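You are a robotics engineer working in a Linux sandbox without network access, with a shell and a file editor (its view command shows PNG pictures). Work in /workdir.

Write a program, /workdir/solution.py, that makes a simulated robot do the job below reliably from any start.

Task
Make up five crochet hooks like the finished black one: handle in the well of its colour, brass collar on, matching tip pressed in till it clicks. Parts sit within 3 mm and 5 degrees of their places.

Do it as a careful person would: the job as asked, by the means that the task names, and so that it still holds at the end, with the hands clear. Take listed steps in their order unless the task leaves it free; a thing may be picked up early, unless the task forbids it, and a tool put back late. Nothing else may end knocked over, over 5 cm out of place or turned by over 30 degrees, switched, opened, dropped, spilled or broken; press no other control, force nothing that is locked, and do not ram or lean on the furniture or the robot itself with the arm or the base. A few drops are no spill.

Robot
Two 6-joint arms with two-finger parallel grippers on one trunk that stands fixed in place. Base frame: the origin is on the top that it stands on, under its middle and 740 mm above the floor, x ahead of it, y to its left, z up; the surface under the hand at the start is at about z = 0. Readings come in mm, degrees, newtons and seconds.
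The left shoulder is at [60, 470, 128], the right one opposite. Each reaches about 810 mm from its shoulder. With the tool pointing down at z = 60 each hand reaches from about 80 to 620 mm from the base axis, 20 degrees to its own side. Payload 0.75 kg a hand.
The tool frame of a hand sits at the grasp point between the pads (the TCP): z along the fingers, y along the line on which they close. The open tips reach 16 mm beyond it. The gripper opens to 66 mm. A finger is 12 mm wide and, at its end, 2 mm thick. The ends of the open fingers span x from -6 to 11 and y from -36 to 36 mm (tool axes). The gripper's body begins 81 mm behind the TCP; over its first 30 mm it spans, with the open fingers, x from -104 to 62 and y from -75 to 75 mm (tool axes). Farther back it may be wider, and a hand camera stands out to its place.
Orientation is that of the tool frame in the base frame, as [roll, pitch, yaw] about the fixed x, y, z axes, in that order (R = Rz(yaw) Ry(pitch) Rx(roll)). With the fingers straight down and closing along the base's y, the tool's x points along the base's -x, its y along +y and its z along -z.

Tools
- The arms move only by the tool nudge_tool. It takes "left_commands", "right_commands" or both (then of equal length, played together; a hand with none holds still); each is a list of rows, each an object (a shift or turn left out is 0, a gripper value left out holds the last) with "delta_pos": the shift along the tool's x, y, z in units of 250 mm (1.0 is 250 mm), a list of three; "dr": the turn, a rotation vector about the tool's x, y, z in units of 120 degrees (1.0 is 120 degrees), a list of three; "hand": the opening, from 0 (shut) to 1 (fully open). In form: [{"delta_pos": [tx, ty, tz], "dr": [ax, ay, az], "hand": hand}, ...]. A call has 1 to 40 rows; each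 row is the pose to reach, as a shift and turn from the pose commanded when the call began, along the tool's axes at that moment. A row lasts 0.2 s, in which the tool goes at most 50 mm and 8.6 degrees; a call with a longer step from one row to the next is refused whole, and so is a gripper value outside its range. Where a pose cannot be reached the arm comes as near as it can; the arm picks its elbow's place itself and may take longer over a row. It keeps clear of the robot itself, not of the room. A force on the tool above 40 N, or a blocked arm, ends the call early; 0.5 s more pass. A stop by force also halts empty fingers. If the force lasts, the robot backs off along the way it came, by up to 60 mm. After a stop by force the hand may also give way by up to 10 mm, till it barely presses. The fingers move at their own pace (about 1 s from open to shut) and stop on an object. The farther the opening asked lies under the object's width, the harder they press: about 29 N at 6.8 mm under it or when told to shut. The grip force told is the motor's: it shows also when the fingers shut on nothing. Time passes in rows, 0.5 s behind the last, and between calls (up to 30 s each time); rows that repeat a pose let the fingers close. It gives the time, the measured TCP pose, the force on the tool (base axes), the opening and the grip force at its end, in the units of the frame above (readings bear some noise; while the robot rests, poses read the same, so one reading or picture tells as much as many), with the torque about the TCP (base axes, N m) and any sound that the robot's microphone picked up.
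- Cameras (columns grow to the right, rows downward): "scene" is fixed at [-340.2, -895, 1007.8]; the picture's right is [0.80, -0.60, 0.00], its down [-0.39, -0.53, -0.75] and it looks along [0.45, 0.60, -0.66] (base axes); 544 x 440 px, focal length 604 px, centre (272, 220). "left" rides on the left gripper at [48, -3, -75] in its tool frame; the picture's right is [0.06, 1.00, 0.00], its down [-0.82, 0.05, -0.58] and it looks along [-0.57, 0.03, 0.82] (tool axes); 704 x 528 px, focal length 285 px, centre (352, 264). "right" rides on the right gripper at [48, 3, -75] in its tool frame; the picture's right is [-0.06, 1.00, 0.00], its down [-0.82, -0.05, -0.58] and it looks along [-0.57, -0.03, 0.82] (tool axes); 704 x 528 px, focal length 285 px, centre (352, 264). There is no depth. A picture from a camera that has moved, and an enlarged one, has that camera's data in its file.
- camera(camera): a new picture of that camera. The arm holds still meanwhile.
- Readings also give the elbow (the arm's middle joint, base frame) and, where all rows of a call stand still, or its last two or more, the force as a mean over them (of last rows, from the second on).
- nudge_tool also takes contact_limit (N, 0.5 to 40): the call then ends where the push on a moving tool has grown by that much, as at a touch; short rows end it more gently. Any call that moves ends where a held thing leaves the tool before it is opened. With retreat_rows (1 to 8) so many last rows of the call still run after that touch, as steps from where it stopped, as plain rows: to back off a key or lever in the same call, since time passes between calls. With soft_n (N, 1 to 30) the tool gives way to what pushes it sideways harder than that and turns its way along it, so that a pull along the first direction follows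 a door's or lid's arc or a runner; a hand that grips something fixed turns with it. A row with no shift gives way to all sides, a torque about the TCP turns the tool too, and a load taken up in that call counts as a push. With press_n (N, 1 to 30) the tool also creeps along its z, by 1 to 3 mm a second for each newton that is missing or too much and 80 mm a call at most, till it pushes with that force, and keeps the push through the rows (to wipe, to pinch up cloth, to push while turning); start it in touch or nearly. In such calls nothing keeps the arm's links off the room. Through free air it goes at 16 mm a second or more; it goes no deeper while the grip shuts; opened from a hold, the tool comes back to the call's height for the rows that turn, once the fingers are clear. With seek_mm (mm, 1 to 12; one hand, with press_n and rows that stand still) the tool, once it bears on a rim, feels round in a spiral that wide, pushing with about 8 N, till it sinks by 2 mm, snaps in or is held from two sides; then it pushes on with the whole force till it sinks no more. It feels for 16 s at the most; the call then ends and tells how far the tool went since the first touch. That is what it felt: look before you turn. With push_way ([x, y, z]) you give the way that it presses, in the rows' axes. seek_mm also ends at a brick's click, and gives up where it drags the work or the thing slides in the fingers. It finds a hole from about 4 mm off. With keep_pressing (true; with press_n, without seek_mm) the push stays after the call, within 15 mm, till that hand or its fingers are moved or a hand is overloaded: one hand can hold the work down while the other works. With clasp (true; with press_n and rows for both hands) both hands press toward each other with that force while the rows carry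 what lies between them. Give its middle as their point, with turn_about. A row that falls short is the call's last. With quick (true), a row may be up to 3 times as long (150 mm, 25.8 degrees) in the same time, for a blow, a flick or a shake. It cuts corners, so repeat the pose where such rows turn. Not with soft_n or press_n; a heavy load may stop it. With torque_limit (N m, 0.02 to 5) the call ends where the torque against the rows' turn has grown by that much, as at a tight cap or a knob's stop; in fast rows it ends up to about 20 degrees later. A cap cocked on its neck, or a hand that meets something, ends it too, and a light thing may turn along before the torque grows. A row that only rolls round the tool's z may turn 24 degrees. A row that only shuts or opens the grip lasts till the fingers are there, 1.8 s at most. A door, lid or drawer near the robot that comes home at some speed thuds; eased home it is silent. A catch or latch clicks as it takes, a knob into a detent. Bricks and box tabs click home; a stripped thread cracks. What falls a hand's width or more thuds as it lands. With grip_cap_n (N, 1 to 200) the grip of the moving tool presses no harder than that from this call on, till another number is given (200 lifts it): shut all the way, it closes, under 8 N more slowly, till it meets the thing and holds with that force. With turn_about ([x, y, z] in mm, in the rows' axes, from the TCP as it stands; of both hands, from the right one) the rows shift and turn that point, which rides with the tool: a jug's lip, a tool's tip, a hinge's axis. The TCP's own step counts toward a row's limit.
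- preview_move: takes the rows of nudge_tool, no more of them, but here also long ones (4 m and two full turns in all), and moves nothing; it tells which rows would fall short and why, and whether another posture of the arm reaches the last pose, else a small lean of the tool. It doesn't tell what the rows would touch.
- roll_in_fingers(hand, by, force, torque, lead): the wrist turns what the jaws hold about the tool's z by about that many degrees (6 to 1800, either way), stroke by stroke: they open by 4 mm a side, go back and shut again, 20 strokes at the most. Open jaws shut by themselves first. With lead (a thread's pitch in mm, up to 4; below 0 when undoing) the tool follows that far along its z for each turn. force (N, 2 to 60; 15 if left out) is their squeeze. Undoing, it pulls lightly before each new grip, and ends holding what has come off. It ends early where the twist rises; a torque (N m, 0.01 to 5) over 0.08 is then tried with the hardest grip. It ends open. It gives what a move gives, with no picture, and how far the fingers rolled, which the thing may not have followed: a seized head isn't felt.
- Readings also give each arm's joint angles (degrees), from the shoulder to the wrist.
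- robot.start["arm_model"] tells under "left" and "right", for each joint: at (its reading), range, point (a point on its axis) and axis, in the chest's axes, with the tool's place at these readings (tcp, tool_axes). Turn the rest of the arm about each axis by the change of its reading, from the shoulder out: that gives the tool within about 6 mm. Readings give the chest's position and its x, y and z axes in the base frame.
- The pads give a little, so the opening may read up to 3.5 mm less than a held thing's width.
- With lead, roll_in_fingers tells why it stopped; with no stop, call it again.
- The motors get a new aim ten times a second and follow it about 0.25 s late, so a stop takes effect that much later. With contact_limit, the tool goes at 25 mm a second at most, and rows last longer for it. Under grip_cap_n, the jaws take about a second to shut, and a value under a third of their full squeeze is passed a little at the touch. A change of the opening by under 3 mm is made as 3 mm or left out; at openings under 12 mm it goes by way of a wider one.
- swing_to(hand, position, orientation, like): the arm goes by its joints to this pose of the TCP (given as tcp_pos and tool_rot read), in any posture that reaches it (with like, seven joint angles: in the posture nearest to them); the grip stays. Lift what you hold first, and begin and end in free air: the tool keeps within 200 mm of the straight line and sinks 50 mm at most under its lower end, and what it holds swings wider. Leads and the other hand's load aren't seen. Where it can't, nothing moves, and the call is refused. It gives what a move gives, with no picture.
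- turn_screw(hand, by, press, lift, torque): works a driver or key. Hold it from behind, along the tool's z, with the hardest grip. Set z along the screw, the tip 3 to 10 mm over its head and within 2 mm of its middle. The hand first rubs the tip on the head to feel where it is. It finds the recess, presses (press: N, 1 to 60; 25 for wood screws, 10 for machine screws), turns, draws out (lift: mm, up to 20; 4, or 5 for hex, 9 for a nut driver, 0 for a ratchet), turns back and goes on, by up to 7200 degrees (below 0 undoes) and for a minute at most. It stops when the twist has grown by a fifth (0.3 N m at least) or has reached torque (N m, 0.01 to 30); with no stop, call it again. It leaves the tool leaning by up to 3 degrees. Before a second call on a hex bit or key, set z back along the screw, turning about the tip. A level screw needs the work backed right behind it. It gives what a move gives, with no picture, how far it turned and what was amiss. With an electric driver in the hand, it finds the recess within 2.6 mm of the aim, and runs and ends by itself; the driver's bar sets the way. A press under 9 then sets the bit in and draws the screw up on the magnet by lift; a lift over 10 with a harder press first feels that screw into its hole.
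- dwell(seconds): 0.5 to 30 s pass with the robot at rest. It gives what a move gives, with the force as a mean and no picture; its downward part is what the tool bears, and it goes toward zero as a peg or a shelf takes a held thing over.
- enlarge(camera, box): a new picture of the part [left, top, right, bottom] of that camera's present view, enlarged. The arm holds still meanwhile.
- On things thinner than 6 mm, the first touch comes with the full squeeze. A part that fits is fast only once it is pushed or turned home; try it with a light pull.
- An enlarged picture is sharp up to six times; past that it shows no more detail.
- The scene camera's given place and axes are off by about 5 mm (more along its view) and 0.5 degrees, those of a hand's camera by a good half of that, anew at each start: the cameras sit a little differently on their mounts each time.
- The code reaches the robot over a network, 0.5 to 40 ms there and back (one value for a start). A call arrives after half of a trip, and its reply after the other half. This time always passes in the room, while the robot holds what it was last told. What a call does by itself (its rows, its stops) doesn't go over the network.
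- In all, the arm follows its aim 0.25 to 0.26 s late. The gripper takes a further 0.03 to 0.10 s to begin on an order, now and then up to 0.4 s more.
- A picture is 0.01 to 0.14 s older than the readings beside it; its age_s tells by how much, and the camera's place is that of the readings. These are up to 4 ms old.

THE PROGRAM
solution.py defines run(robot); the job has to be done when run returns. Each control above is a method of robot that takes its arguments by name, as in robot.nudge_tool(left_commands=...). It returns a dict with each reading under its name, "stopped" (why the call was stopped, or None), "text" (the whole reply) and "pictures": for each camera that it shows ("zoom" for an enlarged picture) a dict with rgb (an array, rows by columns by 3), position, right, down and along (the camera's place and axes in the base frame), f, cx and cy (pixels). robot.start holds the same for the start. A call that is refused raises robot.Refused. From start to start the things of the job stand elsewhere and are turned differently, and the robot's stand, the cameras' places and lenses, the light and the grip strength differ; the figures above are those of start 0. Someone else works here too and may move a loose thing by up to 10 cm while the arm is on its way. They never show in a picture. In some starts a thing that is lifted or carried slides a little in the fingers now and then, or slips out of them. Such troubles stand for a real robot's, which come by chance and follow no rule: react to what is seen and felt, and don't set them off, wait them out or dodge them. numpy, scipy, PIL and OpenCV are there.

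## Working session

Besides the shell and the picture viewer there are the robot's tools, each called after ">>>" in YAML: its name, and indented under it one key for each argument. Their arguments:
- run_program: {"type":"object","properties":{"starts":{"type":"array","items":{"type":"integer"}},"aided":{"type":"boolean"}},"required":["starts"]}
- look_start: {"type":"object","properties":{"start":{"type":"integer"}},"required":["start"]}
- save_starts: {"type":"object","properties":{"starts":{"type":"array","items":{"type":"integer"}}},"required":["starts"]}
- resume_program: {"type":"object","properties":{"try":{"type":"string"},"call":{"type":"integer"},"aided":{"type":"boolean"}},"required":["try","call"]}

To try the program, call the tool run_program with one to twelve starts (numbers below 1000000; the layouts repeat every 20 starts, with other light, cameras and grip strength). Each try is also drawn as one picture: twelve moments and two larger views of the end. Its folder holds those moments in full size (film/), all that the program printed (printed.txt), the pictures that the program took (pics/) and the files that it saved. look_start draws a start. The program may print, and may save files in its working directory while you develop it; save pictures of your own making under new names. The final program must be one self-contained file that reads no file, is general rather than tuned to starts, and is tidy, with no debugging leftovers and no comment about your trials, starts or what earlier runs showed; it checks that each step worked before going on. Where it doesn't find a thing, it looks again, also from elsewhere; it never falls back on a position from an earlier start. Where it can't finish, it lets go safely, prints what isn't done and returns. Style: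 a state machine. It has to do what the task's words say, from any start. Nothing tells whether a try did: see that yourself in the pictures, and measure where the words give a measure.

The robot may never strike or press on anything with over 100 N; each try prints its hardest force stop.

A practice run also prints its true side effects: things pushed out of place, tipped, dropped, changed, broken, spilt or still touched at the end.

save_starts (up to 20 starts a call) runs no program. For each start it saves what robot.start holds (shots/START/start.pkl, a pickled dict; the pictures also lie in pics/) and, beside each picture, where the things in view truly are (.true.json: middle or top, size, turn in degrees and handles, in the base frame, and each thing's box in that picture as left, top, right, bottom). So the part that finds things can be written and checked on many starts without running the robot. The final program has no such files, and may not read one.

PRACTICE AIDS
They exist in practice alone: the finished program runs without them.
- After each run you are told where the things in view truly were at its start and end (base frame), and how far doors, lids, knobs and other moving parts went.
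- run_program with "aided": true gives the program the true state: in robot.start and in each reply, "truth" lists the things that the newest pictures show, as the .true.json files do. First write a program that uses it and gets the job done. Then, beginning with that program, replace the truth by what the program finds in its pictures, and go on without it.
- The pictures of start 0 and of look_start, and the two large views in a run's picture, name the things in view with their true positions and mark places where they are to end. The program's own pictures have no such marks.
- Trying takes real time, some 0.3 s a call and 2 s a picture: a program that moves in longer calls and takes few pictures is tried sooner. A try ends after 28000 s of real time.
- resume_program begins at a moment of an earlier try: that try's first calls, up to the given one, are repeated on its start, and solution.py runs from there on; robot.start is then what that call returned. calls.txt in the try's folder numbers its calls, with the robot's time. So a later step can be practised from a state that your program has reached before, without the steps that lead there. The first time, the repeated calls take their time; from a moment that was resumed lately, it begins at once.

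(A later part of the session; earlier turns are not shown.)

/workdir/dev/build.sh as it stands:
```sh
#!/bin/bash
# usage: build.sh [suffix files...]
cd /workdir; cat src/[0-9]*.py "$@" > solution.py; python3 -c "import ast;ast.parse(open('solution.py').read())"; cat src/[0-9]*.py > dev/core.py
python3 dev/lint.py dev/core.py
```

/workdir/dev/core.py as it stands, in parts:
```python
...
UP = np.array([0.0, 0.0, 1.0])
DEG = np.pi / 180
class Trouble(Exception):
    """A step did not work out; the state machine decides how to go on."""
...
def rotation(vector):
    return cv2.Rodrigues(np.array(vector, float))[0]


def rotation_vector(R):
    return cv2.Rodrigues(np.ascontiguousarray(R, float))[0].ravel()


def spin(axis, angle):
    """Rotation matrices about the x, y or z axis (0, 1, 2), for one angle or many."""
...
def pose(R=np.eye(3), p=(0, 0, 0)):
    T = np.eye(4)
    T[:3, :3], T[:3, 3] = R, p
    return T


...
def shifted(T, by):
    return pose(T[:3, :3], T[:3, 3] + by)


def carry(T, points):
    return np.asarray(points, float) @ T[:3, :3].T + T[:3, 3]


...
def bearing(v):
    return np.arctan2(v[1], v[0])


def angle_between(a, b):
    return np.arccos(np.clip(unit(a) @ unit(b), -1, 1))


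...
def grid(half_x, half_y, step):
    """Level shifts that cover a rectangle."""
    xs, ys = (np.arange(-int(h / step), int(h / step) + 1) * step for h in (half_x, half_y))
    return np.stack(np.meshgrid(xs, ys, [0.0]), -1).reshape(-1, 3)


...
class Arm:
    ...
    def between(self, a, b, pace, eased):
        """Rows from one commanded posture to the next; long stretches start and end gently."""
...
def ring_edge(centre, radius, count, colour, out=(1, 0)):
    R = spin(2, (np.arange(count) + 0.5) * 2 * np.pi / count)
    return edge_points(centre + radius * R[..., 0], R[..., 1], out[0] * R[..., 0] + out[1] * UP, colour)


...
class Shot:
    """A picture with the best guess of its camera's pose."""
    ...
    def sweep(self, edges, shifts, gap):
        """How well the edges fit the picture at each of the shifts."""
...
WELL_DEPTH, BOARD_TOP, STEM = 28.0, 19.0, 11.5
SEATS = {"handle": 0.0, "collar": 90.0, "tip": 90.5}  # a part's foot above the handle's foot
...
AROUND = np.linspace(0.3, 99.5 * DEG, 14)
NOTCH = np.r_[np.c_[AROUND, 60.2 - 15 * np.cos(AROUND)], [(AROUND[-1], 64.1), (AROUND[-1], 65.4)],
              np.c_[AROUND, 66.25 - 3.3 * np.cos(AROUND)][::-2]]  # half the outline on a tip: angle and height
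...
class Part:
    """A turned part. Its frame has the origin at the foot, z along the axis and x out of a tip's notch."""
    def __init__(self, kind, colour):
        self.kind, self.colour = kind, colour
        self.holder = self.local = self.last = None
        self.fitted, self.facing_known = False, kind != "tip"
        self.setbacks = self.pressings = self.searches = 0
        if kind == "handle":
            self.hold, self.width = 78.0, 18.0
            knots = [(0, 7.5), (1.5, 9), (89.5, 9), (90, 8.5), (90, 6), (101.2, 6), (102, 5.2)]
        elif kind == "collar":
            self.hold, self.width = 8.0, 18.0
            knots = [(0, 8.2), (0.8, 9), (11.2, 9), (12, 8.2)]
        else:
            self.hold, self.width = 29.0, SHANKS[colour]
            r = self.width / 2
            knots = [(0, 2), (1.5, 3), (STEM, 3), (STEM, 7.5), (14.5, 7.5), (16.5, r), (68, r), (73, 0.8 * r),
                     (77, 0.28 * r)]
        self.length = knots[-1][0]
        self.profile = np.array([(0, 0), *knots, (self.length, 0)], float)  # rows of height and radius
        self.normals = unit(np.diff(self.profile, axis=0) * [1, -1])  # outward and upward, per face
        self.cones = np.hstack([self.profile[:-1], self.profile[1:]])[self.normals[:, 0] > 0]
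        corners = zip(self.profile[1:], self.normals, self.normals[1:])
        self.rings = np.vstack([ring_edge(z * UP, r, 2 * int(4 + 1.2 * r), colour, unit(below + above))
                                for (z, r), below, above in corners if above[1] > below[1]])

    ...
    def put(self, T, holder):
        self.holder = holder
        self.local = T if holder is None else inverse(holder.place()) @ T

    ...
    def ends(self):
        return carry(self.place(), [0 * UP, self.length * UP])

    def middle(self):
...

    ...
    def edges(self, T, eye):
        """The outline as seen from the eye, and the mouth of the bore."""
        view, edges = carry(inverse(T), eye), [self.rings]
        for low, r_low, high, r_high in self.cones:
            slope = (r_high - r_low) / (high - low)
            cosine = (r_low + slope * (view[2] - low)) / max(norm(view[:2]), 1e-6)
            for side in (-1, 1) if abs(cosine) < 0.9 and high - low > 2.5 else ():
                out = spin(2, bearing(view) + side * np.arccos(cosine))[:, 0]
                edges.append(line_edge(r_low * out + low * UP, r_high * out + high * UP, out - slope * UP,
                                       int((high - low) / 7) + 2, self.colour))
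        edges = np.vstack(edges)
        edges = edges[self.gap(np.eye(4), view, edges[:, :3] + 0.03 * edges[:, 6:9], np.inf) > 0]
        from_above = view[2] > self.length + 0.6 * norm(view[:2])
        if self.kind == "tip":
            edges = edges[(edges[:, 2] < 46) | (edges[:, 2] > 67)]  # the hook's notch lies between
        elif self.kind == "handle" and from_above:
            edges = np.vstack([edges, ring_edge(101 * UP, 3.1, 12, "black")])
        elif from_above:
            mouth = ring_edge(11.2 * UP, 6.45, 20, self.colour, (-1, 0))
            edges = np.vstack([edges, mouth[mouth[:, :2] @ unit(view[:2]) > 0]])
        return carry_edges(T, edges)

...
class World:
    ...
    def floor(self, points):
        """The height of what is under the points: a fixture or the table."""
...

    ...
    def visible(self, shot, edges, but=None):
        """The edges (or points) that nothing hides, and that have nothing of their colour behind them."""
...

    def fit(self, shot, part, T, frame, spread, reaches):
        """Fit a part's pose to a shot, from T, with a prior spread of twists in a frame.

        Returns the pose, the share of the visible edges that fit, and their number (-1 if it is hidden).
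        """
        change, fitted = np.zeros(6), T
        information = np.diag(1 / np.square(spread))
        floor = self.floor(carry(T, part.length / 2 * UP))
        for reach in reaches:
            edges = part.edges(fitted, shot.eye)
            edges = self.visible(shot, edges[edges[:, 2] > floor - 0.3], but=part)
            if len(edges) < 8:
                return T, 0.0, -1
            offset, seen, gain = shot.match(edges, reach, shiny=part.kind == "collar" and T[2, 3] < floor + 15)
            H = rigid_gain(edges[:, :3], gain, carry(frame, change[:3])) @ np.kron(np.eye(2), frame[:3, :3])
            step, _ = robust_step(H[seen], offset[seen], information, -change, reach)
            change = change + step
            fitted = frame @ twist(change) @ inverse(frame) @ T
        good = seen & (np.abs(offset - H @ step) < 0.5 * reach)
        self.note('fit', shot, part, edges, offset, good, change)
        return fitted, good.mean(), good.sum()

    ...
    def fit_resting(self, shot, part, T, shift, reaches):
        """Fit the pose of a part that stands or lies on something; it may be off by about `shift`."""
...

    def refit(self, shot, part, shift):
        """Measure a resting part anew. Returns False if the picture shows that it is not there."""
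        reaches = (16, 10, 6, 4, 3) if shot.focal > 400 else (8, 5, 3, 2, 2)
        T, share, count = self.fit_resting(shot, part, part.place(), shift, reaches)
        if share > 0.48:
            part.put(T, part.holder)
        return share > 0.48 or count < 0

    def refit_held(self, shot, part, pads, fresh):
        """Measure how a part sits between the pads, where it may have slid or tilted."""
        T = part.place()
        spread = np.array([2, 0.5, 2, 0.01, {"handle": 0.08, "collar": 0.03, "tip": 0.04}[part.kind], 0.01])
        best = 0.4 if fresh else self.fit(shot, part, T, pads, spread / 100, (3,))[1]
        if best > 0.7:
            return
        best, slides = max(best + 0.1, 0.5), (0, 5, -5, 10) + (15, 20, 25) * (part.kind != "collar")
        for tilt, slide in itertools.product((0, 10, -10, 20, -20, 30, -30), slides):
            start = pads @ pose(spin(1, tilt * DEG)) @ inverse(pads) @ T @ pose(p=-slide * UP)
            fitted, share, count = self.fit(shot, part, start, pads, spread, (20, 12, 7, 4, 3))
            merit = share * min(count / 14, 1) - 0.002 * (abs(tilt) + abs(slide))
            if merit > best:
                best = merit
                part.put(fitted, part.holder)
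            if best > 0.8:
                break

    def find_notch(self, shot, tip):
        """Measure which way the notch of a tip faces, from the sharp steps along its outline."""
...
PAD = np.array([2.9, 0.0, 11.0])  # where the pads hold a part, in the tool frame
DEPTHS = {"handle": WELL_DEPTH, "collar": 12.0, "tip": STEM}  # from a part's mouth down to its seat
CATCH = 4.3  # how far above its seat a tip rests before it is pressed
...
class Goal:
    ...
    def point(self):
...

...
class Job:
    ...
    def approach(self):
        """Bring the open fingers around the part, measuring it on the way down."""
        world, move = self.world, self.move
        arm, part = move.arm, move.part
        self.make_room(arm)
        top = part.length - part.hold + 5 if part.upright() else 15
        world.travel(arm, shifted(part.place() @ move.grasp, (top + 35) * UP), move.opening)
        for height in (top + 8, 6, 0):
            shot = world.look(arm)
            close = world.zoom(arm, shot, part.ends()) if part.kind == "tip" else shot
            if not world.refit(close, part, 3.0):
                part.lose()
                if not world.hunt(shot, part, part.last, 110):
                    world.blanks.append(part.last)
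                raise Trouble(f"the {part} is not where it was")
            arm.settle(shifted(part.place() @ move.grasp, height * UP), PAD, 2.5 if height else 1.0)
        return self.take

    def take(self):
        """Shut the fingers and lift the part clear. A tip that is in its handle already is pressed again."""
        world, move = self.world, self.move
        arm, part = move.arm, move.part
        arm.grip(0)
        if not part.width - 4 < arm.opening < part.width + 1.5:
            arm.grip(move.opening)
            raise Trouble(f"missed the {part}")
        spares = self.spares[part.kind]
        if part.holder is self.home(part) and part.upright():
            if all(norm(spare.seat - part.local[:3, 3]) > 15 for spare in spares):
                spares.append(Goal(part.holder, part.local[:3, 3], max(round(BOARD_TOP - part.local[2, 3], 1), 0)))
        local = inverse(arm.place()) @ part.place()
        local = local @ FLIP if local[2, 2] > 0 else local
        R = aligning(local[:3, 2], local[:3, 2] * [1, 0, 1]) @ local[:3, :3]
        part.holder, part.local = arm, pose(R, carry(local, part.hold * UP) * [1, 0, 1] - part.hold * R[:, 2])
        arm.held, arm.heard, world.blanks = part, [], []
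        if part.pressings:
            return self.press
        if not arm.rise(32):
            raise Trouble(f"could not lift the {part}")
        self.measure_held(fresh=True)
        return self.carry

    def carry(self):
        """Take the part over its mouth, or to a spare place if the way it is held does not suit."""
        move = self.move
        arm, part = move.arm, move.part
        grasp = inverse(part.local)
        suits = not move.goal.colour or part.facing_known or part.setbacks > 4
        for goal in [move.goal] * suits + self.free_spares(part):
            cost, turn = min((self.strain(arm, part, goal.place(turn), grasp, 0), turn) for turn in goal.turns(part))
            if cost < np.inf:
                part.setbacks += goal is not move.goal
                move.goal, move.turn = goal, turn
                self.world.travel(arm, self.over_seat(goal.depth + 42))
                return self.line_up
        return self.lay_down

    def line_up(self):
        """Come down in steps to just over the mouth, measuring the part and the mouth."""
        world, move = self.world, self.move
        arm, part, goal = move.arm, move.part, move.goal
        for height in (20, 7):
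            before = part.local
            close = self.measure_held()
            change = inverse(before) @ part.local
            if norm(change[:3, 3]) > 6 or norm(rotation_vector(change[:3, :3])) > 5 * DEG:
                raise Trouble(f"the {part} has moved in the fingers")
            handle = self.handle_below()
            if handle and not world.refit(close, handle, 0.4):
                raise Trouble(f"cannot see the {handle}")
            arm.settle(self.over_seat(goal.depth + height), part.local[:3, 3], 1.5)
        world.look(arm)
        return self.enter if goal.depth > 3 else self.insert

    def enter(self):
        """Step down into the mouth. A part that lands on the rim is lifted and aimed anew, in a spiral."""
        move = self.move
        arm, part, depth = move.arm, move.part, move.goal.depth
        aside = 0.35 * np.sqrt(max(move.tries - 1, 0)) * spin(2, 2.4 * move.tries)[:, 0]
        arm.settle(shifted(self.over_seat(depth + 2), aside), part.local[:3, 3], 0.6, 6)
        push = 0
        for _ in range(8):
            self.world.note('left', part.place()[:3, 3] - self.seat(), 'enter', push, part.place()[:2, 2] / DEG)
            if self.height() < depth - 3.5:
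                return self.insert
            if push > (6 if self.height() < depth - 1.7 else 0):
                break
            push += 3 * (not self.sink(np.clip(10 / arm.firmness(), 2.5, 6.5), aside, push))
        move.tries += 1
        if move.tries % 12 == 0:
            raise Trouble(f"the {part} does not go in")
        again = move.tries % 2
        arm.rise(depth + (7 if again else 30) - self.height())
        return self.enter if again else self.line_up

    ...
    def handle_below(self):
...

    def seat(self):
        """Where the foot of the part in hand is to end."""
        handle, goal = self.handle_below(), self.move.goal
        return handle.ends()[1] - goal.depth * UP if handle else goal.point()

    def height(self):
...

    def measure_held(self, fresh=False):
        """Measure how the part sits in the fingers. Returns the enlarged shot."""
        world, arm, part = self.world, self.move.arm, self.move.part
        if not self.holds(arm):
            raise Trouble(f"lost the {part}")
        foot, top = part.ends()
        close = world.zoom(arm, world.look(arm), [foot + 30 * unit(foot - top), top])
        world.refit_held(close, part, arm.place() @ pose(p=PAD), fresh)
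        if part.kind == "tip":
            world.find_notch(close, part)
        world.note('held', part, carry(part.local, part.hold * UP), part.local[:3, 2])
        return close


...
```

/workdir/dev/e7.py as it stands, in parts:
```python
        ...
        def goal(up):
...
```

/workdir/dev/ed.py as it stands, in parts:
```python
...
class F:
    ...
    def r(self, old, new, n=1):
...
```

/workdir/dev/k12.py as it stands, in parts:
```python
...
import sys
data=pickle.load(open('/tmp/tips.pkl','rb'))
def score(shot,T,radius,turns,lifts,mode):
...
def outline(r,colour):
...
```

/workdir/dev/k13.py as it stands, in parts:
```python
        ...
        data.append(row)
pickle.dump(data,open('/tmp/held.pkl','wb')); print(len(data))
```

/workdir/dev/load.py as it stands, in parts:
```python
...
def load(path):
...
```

```bash
cd /workdir/dev; python3 - <<'E'
from ed import *
with F('50') as f:
    f.between("    def refit(self, shot, part, shift):","    def refit_held(",'''    def refit(self, shot, part, shift, around=0):
        """Measure a resting part anew, if need be `around` its place. False if it is seen not to be there."""
        reaches, there = (16, 10, 6, 4, 3) if shot.focal > 400 else (8, 5, 3, 2, 2), part.place()
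        T, share, count = self.fit_resting(shot, part, there, shift, reaches)
        if share < 0.7 and count >= 0 and around:
            shifts = grid(around, around, 1.5)
            there = shifted(there, shifts[shot.sweep(self.outline(shot, part, there), shifts, 1.5).argmax()])
            second = self.fit_resting(shot, part, there, shift, reaches)
            if second[1] > max(share, 0.62):
                T, share, count = second
        if share > 0.48:
            part.put(T, part.holder)
        return share > 0.48 or count < 0

''')
    f.r('''        floor = self.floor(carry(T, part.length / 2 * UP))
        for reach in reaches:
            edges = part.edges(fitted, shot.eye)
            edges = self.visible(shot, edges[edges[:, 2] > floor - 0.3], but=part)
''','''        for reach in reaches:
            edges = self.outline(shot, part, fitted)
''')
    f.r('shiny=part.kind == "collar" and T[2, 3] < floor + 15)','shiny=part.kind == "collar" and T[2, 3] < 45)')
    f.r('''    def fit(self, shot, part, T, frame''','''    def outline(self, shot, part, T):
        """The edges of a part at pose T that can be seen."""
        edges = part.edges(T, shot.eye)
        return self.visible(shot, edges[edges[:, 2] > self.floor(carry(T, part.length / 2 * UP)) - 0.3], but=part)

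    def fit(self, shot, part, T, frame''')
    f.r('''        best = 0.4 if fresh else self.fit(shot, part, T, pads, spread / 100, (3,))[1]
        if best > 0.7:
            return
        best, slides = max(best + 0.1, 0.5), (0, 5, -5, 10) + (15, 20, 25) * (part.kind != "collar")
''','''        best, slides = 0.5, (0, 5, -5, 10) + (15, 20, 25) * (part.kind != "collar")
''')
    f.r("def refit_held(self, shot, part, pads, fresh):","def refit_held(self, shot, part, pads):")
with F('40') as f:
    f.r("knots = [(0, 8.2), (0.8, 9), (11.2, 9), (12, 8.2)]","knots = [(0, 8.15), (0.8, 8.93), (11.2, 8.93), (12, 8.15)]")
    f.r("ring_edge(11.2 * UP, 6.45,","ring_edge(11.2 * UP, 6.4,")
with F('60') as f:
    f.r("self.measure_held(fresh=True)","self.measure_held()")
    f.r("def measure_held(self, fresh=False):","def measure_held(self):")
    f.r("arm.place() @ pose(p=PAD), fresh)","arm.place() @ pose(p=PAD))")
    f.r("if not world.refit(close, part, 3.0):","if not world.refit(close, part, 3.0, around=20):")
    f.r('"collar": 12.0, "tip": STEM}','"collar": 11.3, "tip": STEM}')
    f.r("return handle.ends()[1] - goal.depth * UP if handle else goal.point()","return carry(handle.place(), SEATS[self.move.part.kind] * UP) if handle else goal.point()")
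    f.r('''        handle, goal = self.handle_below(), self.move.goal
        return carry(handle.place(), SEATS[self.move.part.kind] * UP) if handle else goal.point()
''','''        handle, move = self.handle_below(), self.move
        return carry(handle.place(), SEATS[move.part.kind] * UP) if handle else move.goal.point()
''')
    f.r('''            if handle and not world.refit(close, handle, 0.4):
                raise Trouble(f"cannot see the {handle}")
''','''            if handle and angle_between(close.eye - handle.ends()[1], UP) > 13 * DEG:  # else the part hides it
                handle.put(shifted(goal.place(), -SEATS[part.kind] * UP), world.stand)
                if not world.refit(close, handle, 0.4):
                    raise Trouble(f"cannot see the {handle}")
''')
    f.r("if move.tries % 12 == 0:","if move.tries % 8 == 0:")
    f.r("suits = not move.goal.colour or part.facing_known or part.setbacks > 4","suits = not move.goal.colour or move.tries < 8 and (part.facing_known or part.setbacks > 4)")
E
./build.sh dev/dbg.py; cat > k15.py <<'E'
from load import *
import core
class W(World):
    def __init__(s): s.fixtures=[]
    def parts(s): return []
    def note(s,k,*a):
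        if k=='notch': s.n=a
class H:
    def __init__(s,T): s.T=T
    def place(s): return s.T
w=W()
out={'handle':[],'collar':[]}
for row in pickle.load(open('/tmp/held.pkl','rb')):
    for kind,colour,T,tool,t,ST,f,c,fing,png,run,call in row[1:]:
        shot=Shot(dict(rgb=cv2.imdecode(np.frombuffer(png,'uint8'),1),f=f,cx=c[0]+.5,cy=c[1]+.5),ST); shot.fingers=fing
        p=Part(kind,colour); p.put(T,H(tool)); w.refit_held(shot,p,tool@pose(p=PAD)); F=p.place()
        out[kind].append(np.r_[tool[:3,:3].T@(F[:3,3]-T[:3,3]), angle_between(F[:3,2],T[:3,2])/DEG, t['centre'][2]-p.middle()[2]])
for k,v in out.items():
    v=np.array(v); print(k,len(v),'mean',v.mean(0),'sd',v.std(0),'max',np.abs(v).max(0))
N0=core.NOTCH.copy(); R={}
for run,call,colour,T0,t,ST,f,c,fing,png in pickle.load(open('/tmp/tips.pkl','rb')):
    shot=Shot(dict(rgb=cv2.imdecode(png,1),f=f,cx=c[0]+.5,cy=c[1]+.5),ST); shot.fingers=fing
    p=Part('tip',colour); T=T0@pose(spin(2,t['yaw']*DEG-bearing(T0[:3,0]))); 
    pads=pose(ST[:3,:3]@np.array([[-0.06,1,0],[-0.82,-0.05,-0.58],[-0.57,-0.03,0.82]]),carry(T,29*UP)); pads[:3,:3]=rotation(rotation_vector(pads[:3,:3]))
    p.put(T,None); w.refit_held(shot,p,pads); T=p.place()
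    for key,N in (('0',N0),('+1',N0+[1*DEG,0]),('+2',N0+[2*DEG,0]),('+3',N0+[3*DEG,0]),('x1.03',N0*[1.03,1])):
        core.NOTCH=N; p.put(T,None); p.facing_known=True; w.find_notch(shot,p)
        R.setdefault(key,[]).append(w.n[1:])
for k,v in R.items():
    v=np.array(v); ok=v[:,1]>np.maximum(5,1.3*v[:,2]); front=np.abs(v[:,3])<100
    print(k,'ok',ok[front].mean(),ok[~front].mean(),'rms',v[ok,0].std(),'bias',(v[ok,0]*np.sign(v[ok,3])).mean(),'worst',np.sort(np.abs(v[ok,0]))[-6:],'score',v[front,1].mean())
E
python3 k15.py
```

```text
handle 110 mean [ 0.01  0.    0.09  0.12 -0.38] sd [0.08 0.1  0.23 0.12 0.59] max [0.28 0.42 1.83 0.65 1.77]
collar 80 mean [ 0.31  0.03 -0.52  0.25  0.22] sd [0.11 0.04 0.27 0.16 0.4 ] max [0.58 0.13 1.18 0.81 1.01]
0 ok 1.0 1.0 rms 2.1923550368174105 bias 2.1176470588235294 worst [4.5 4.5 6.  6.  6.  6. ] score 15.135632316404164
+1 ok 0.9927536231884058 1.0 rms 1.7394194393962554 bias 1.243421052631579 worst [4.5 4.5 4.5 4.5 4.5 4.5] score 15.14396020174055
+2 ok 0.9855072463768116 1.0 rms 1.5887829912734905 bias 0.2185430463576159 worst [3.  3.  3.  3.  3.  4.5] score 15.022186287041855
+3 ok 0.9855072463768116 1.0 rms 1.846773970367597 bias -0.8443708609271523 worst [3.  3.  3.  4.5 6.  6. ] score 14.957317084134857
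x1.03 ok 0.9927536231884058 1.0 rms 1.595513424776695 bias -0.21710526315789475 worst [3.  3.  3.  3.  4.5 4.5] score 14.476313068524828
```

```bash
cd /workdir/dev; python3 - <<'E'
from ed import *
with F('40') as f:
    f.between("AROUND = ","\n\n\nclass Fixture",'''AROUND = np.linspace(0.3, 1.737, 14)
NOTCH = np.r_[np.c_[AROUND, 60.2 - 15 * np.cos(AROUND)], [(AROUND[-1], 64.1), (AROUND[-1], 65.4)],
              np.c_[AROUND, 66.25 - 3.3 * np.cos(AROUND)][::-2]] + [0.035, 0]  # half its outline: angle, height''')
with F('50') as f:
    f.r('''            if abs(turn) > 5 * DEG or not tip.facing_known:
                tip.local = tip.local @ pose(spin(2, turn))
            tip.facing_known = True
''','''            trust = np.clip(abs(turn) / (4.5 * DEG) - 0.33, 0, 1)  # small turns are mostly noise
            tip.local, tip.facing_known = tip.local @ pose(spin(2, trust * turn)), True
''')
E
./build.sh dev/dbg.py; rm -rf ../runs/00* ../runs/01* ../runs/02[0-2]*
```

```text
(no output)
```

>>> run_program:
  starts: [1017,1001,1002,1003,1004,1006,1007]
  aided: true

```text
start 1017: the program ran to its end; ended at 1008 s after 742 calls; force stops 0; side effects: none; picture: runs/026_start1017/film.png
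truly, at the start (base frame, mm): hook stand middle [347.0, -143.0, 20.0], turned 177.0 degrees; hook handle middle [394.0, 216.0, 57.0], turned -88.0 degrees; brass collar middle [285.0, -301.0, 25.0], turned -99.0 degrees; hook handle middle [303.0, 243.0, 57.0], turned -88.0 degrees; brass collar middle [277.0, -349.0, 25.0], turned -99.0 degrees; hook handle middle [307.0, 123.0, 57.0], turned -88.0 degrees; brass collar middle [270.0, -396.0, 25.0], turned -99.0 degrees; hook handle middle [396.0, 156.0, 57.0], turned -88.0 degrees; brass collar middle [262.0, -443.0, 25.0], turned -99.0 degrees; hook handle middle [305.0, 183.0, 57.0], turned -88.0 degrees; brass collar middle [255.0, -491.0, 25.0], turned -99.0 degrees; hook tip middle [334.0, -406.0, 46.0], turned -99.0 degrees; hook tip middle [383.0, -449.0, 46.0], turned -99.0 degrees; hook tip middle [323.0, -475.0, 46.0], turned -99.0 degrees; hook tip middle [345.0, -337.0, 46.0], turned -99.0 degrees; hook tip middle [394.0, -380.0, 46.0], turned -99.0 degrees
truly, at the end (base frame, mm): hook stand middle [348.0, -143.0, 20.0], turned 177.0 degrees; hook handle middle [467.0, -161.0, 62.0], turned -112.0 degrees; brass collar middle [418.0, -159.0, 107.0], turned -44.0 degrees; hook handle middle [419.0, -159.0, 62.0], turned -134.0 degrees; brass collar middle [370.0, -157.0, 107.0], turned -44.0 degrees; hook handle middle [371.0, -156.0, 62.0], turned -88.0 degrees; brass collar middle [467.0, -161.0, 107.0], turned -58.0 degrees; hook handle middle [323.0, -154.0, 62.0], turned -149.0 degrees; brass collar middle [322.0, -154.0, 107.0], turned -39.0 degrees; hook handle middle [275.0, -152.0, 62.0], turned -13.0 degrees; brass collar middle [275.0, -152.0, 107.0], turned 90.0 degrees; hook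 tip middle [467.0, -161.0, 140.0], turned 177.0 degrees; hook tip middle [419.0, -159.0, 140.0], turned 176.0 degrees; hook tip middle [371.0, -156.0, 140.0], turned 177.0 degrees; hook tip middle [323.0, -154.0, 140.0], turned 179.0 degrees; hook tip middle [275.0, -152.0, 140.0], turned 176.0 degrees

start 1001: the program ran to its end; ended at 1450 s after 1143 calls; force stops 0; side effects: none; picture: runs/026_start1001/film.png
truly, at the start (base frame, mm): hook stand middle [309.0, -131.0, 20.0], turned 23.0 degrees; hook handle middle [329.0, 197.0, 57.0], turned -98.0 degrees; brass collar middle [213.0, -324.0, 25.0], turned -85.0 degrees; hook handle middle [244.0, 239.0, 57.0], turned -98.0 degrees; brass collar middle [217.0, -371.0, 25.0], turned -85.0 degrees; hook handle middle [227.0, 120.0, 57.0], turned -98.0 degrees; brass collar middle [221.0, -419.0, 25.0], turned -85.0 degrees; hook handle middle [321.0, 137.0, 57.0], turned -98.0 degrees; brass collar middle [225.0, -467.0, 25.0], turned -85.0 degrees; hook handle middle [236.0, 179.0, 57.0], turned -98.0 degrees; brass collar middle [229.0, -515.0, 25.0], turned -85.0 degrees; hook tip middle [286.0, -414.0, 46.0], turned -85.0 degrees; hook tip middle [343.0, -444.0, 46.0], turned -85.0 degrees; hook tip middle [291.0, -484.0, 46.0], turned -85.0 degrees; hook tip middle [280.0, -344.0, 46.0], turned -85.0 degrees; hook tip middle [338.0, -375.0, 46.0], turned -85.0 degrees
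truly, at the end (base frame, mm): hook stand middle [309.0, -131.0, 20.0], turned 23.0 degrees; hook handle middle [194.0, -167.0, 62.0], turned -168.0 degrees; brass collar middle [326.0, -111.0, 107.0], turned -34.0 degrees; hook handle middle [238.0, -148.0, 62.0], turned -139.0 degrees; brass collar middle [282.0, -130.0, 107.0], turned -13.0 degrees; hook handle middle [282.0, -130.0, 62.0], turned -85.0 degrees; brass collar middle [238.0, -148.0, 107.0], turned -15.0 degrees; hook handle middle [326.0, -111.0, 62.0], turned -110.0 degrees; brass collar middle [370.0, -92.0, 107.0], turned -34.0 degrees; hook handle middle [370.0, -92.0, 62.0], turned -62.0 degrees; brass collar middle [194.0, -167.0, 107.0], turned 29.0 degrees; hook tip middle [194.0, -166.0, 140.0], turned 22.0 degrees; hook tip middle [238.0, -148.0, 140.0], turned 23.0 degrees; hook tip middle [282.0, -130.0, 140.0], turned 24.0 degrees; hook tip middle [326.0, -111.0, 140.0], turned 23.0 degrees; hook tip middle [370.0, -92.0, 140.0], turned 24.0 degrees
enter: the brass collar does not go in
enter: the brass collar does not go in

start 1002: the program ran to its end; ended at 977 s after 701 calls; force stops 0; side effects: none; picture: runs/026_start1002/film.png
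truly, at the start (base frame, mm): hook stand middle [255.0, -142.0, 20.0], turned 149.0 degrees; hook handle middle [375.0, 227.0, 57.0], turned -84.0 degrees; brass collar middle [269.0, -318.0, 25.0], turned -99.0 degrees; hook handle middle [282.0, 247.0, 57.0], turned -84.0 degrees; brass collar middle [261.0, -366.0, 25.0], turned -99.0 degrees; hook handle middle [295.0, 128.0, 57.0], turned -84.0 degrees; brass collar middle [253.0, -413.0, 25.0], turned -99.0 degrees; hook handle middle [381.0, 168.0, 57.0], turned -84.0 degrees; brass collar middle [246.0, -460.0, 25.0], turned -99.0 degrees; hook handle middle [289.0, 188.0, 57.0], turned -84.0 degrees; brass collar middle [238.0, -508.0, 25.0], turned -99.0 degrees; hook tip middle [317.0, -423.0, 46.0], turned -99.0 degrees; hook tip middle [366.0, -467.0, 46.0], turned -99.0 degrees; hook tip middle [306.0, -492.0, 46.0], turned -99.0 degrees; hook tip middle [329.0, -354.0, 46.0], turned -99.0 degrees; hook tip middle [377.0, -398.0, 46.0], turned -99.0 degrees
truly, at the end (base frame, mm): hook stand middle [254.0, -142.0, 20.0], turned 149.0 degrees; hook handle middle [350.0, -215.0, 62.0], turned -95.0 degrees; brass collar middle [268.0, -165.0, 107.0], turned -70.0 degrees; hook handle middle [309.0, -190.0, 62.0], turned -155.0 degrees; brass collar middle [309.0, -190.0, 107.0], turned -68.0 degrees; hook handle middle [268.0, -165.0, 62.0], turned -65.0 degrees; brass collar middle [227.0, -140.0, 107.0], turned -62.0 degrees; hook handle middle [227.0, -140.0, 62.0], turned -111.0 degrees; brass collar middle [187.0, -115.0, 107.0], turned -106.0 degrees; hook handle middle [187.0, -115.0, 62.0], turned 149.0 degrees; brass collar middle [350.0, -215.0, 107.0], turned -42.0 degrees; hook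 tip middle [351.0, -215.0, 140.0], turned 150.0 degrees; hook tip middle [310.0, -190.0, 140.0], turned 150.0 degrees; hook tip middle [269.0, -165.0, 140.0], turned 149.0 degrees; hook tip middle [228.0, -140.0, 140.0], turned 149.0 degrees; hook tip middle [187.0, -115.0, 140.0], turned 149.0 degrees

start 1003: the program ran to its end; ended at 984 s after 724 calls; force stops 0; side effects: none; picture: runs/026_start1003/film.png
truly, at the start (base frame, mm): hook stand middle [245.0, -170.0, 20.0], turned -161.0 degrees; hook handle middle [384.0, 216.0, 57.0], turned -84.0 degrees; brass collar middle [263.0, -335.0, 25.0], turned -92.0 degrees; hook handle middle [291.0, 235.0, 57.0], turned -84.0 degrees; brass collar middle [261.0, -383.0, 25.0], turned -92.0 degrees; hook handle middle [304.0, 116.0, 57.0], turned -84.0 degrees; brass collar middle [260.0, -431.0, 25.0], turned -92.0 degrees; hook handle middle [390.0, 156.0, 57.0], turned -84.0 degrees; brass collar middle [258.0, -479.0, 25.0], turned -92.0 degrees; hook handle middle [297.0, 176.0, 57.0], turned -84.0 degrees; brass collar middle [256.0, -527.0, 25.0], turned -92.0 degrees; hook tip middle [325.0, -433.0, 46.0], turned -92.0 degrees; hook tip middle [378.0, -470.0, 46.0], turned -92.0 degrees; hook tip middle [322.0, -503.0, 46.0], turned -92.0 degrees; hook tip middle [327.0, -363.0, 46.0], turned -92.0 degrees; hook tip middle [381.0, -400.0, 46.0], turned -92.0 degrees
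truly, at the end (base frame, mm): hook stand middle [245.0, -169.0, 20.0], turned -161.0 degrees; hook handle middle [363.0, -142.0, 62.0], turned -74.0 degrees; brass collar middle [227.0, -189.0, 107.0], turned -24.0 degrees; hook handle middle [317.0, -157.0, 62.0], turned -82.0 degrees; brass collar middle [363.0, -141.0, 107.0], turned -22.0 degrees; hook handle middle [272.0, -173.0, 62.0], turned -65.0 degrees; brass collar middle [318.0, -157.0, 107.0], turned -19.0 degrees; hook handle middle [227.0, -189.0, 62.0], turned -55.0 degrees; brass collar middle [180.0, -204.0, 107.0], turned -35.0 degrees; hook handle middle [181.0, -204.0, 62.0], turned 8.0 degrees; brass collar middle [272.0, -173.0, 107.0], turned 22.0 degrees; hook tip middle [363.0, -141.0, 140.0], turned -162.0 degrees; hook tip middle [317.0, -157.0, 140.0], turned -161.0 degrees; hook tip middle [272.0, -173.0, 140.0], turned -160.0 degrees; hook tip middle [227.0, -189.0, 140.0], turned -160.0 degrees; hook tip middle [181.0, -204.0, 140.0], turned -161.0 degrees

start 1004: the program ran to its end; ended at 1004 s after 742 calls; force stops 0; side effects: none; picture: runs/026_start1004/film.png
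truly, at the start (base frame, mm): hook stand middle [287.0, -200.0, 20.0], turned -10.0 degrees; hook handle middle [367.0, 151.0, 57.0], turned -108.0 degrees; brass collar middle [271.0, -365.0, 25.0], turned -95.0 degrees; hook handle middle [291.0, 208.0, 57.0], turned -108.0 degrees; brass collar middle [266.0, -413.0, 25.0], turned -95.0 degrees; hook handle middle [253.0, 94.0, 57.0], turned -108.0 degrees; brass collar middle [262.0, -460.0, 25.0], turned -95.0 degrees; hook handle middle [348.0, 94.0, 57.0], turned -108.0 degrees; brass collar middle [257.0, -508.0, 25.0], turned -95.0 degrees; hook handle middle [272.0, 151.0, 57.0], turned -108.0 degrees; brass collar middle [253.0, -556.0, 25.0], turned -95.0 degrees; hook tip middle [326.0, -467.0, 46.0], turned -95.0 degrees; hook tip middle [378.0, -507.0, 46.0], turned -95.0 degrees; hook tip middle [320.0, -536.0, 46.0], turned -95.0 degrees; hook tip middle [333.0, -397.0, 46.0], turned -95.0 degrees; hook tip middle [384.0, -437.0, 46.0], turned -95.0 degrees
truly, at the end (base frame, mm): hook stand middle [288.0, -199.0, 20.0], turned -10.0 degrees; hook handle middle [172.0, -166.0, 62.0], turned -178.0 degrees; brass collar middle [266.0, -183.0, 107.0], turned -51.0 degrees; hook handle middle [219.0, -175.0, 62.0], turned -176.0 degrees; brass collar middle [172.0, -167.0, 107.0], turned -43.0 degrees; hook handle middle [267.0, -183.0, 62.0], turned -111.0 degrees; brass collar middle [315.0, -191.0, 107.0], turned -44.0 degrees; hook handle middle [314.0, -191.0, 62.0], turned -132.0 degrees; brass collar middle [361.0, -199.0, 107.0], turned -43.0 degrees; hook handle middle [361.0, -199.0, 62.0], turned -153.0 degrees; brass collar middle [218.0, -175.0, 107.0], turned 4.0 degrees; hook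 tip middle [172.0, -165.0, 140.0], turned -12.0 degrees; hook tip middle [219.0, -174.0, 140.0], turned -13.0 degrees; hook tip middle [266.0, -182.0, 140.0], turned -9.0 degrees; hook tip middle [314.0, -191.0, 140.0], turned -9.0 degrees; hook tip middle [361.0, -199.0, 140.0], turned -9.0 degrees

start 1006: the program ran to its end; ended at 942 s after 704 calls; force stops 0; side effects: none; picture: runs/026_start1006/film.png
truly, at the start (base frame, mm): hook stand middle [261.0, -242.0, 20.0], turned -167.0 degrees; hook handle middle [373.0, 103.0, 57.0], turned -78.0 degrees; brass collar middle [285.0, -427.0, 25.0], turned -102.0 degrees; hook handle middle [279.0, 114.0, 57.0], turned -78.0 degrees; brass collar middle [275.0, -474.0, 25.0], turned -102.0 degrees; hook handle middle [303.0, -3.0, 57.0], turned -78.0 degrees; brass collar middle [264.0, -521.0, 25.0], turned -102.0 degrees; hook handle middle [385.0, 45.0, 57.0], turned -78.0 degrees; brass collar middle [254.0, -567.0, 25.0], turned -102.0 degrees; hook handle middle [291.0, 55.0, 57.0], turned -78.0 degrees; brass collar middle [244.0, -614.0, 25.0], turned -102.0 degrees; hook tip middle [328.0, -534.0, 46.0], turned -102.0 degrees; hook tip middle [374.0, -580.0, 46.0], turned -102.0 degrees; hook tip middle [313.0, -603.0, 46.0], turned -102.0 degrees; hook tip middle [343.0, -466.0, 46.0], turned -102.0 degrees; hook tip middle [389.0, -511.0, 46.0], turned -102.0 degrees
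truly, at the end (base frame, mm): hook stand middle [261.0, -242.0, 20.0], turned -167.0 degrees; hook handle middle [381.0, -226.0, 62.0], turned -90.0 degrees; brass collar middle [381.0, -226.0, 107.0], turned -26.0 degrees; hook handle middle [334.0, -237.0, 62.0], turned -21.0 degrees; brass collar middle [287.0, -248.0, 107.0], turned -17.0 degrees; hook handle middle [287.0, -248.0, 62.0], turned -66.0 degrees; brass collar middle [334.0, -237.0, 107.0], turned 7.0 degrees; hook handle middle [240.0, -259.0, 62.0], turned -99.0 degrees; brass collar middle [240.0, -259.0, 107.0], turned 20.0 degrees; hook handle middle [194.0, -269.0, 62.0], turned 2.0 degrees; brass collar middle [194.0, -269.0, 107.0], turned -11.0 degrees; hook tip middle [381.0, -226.0, 140.0], turned -166.0 degrees; hook tip middle [335.0, -237.0, 140.0], turned -166.0 degrees; hook tip middle [287.0, -248.0, 140.0], turned -167.0 degrees; hook tip middle [240.0, -259.0, 140.0], turned -168.0 degrees; hook tip middle [194.0, -269.0, 140.0], turned -167.0 degrees

start 1007: the program ran to its end; ended at 1071 s after 797 calls; force stops 0; side effects: none; picture: runs/026_start1007/film.png
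truly, at the start (base frame, mm): hook stand middle [309.0, -94.0, 20.0], turned 163.0 degrees; hook handle middle [358.0, 180.0, 57.0], turned -79.0 degrees; brass collar middle [264.0, -322.0, 25.0], turned -84.0 degrees; hook handle middle [264.0, 193.0, 57.0], turned -79.0 degrees; brass collar middle [269.0, -369.0, 25.0], turned -84.0 degrees; hook handle middle [287.0, 75.0, 57.0], turned -79.0 degrees; brass collar middle [274.0, -417.0, 25.0], turned -84.0 degrees; hook handle middle [369.0, 121.0, 57.0], turned -79.0 degrees; brass collar middle [279.0, -465.0, 25.0], turned -84.0 degrees; hook handle middle [275.0, 134.0, 57.0], turned -79.0 degrees; brass collar middle [284.0, -513.0, 25.0], turned -84.0 degrees; hook tip middle [339.0, -410.0, 46.0], turned -84.0 degrees; hook tip middle [397.0, -439.0, 46.0], turned -84.0 degrees; hook tip middle [346.0, -480.0, 46.0], turned -84.0 degrees; hook tip middle [331.0, -340.0, 46.0], turned -84.0 degrees; hook tip middle [390.0, -369.0, 46.0], turned -84.0 degrees
truly, at the end (base frame, mm): hook stand middle [309.0, -94.0, 20.0], turned 163.0 degrees; hook handle middle [420.0, -142.0, 62.0], turned -108.0 degrees; brass collar middle [374.0, -127.0, 107.0], turned -54.0 degrees; hook handle middle [374.0, -128.0, 62.0], turned -124.0 degrees; brass collar middle [420.0, -142.0, 107.0], turned -43.0 degrees; hook handle middle [328.0, -113.0, 62.0], turned -79.0 degrees; brass collar middle [328.0, -112.0, 107.0], turned -35.0 degrees; hook handle middle [282.0, -99.0, 62.0], turned -141.0 degrees; brass collar middle [282.0, -98.0, 107.0], turned -26.0 degrees; hook handle middle [236.0, -84.0, 62.0], turned -127.0 degrees; brass collar middle [236.0, -84.0, 107.0], turned -52.0 degrees; hook tip middle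 [420.0, -142.0, 140.0], turned 163.0 degrees; hook tip middle [374.0, -128.0, 140.0], turned 162.0 degrees; hook tip middle [328.0, -113.0, 140.0], turned 163.0 degrees; hook tip middle [282.0, -99.0, 140.0], turned 162.0 degrees; hook tip middle [236.0, -84.0, 140.0], turned 163.0 degrees
enter: the brass collar does not go in
```

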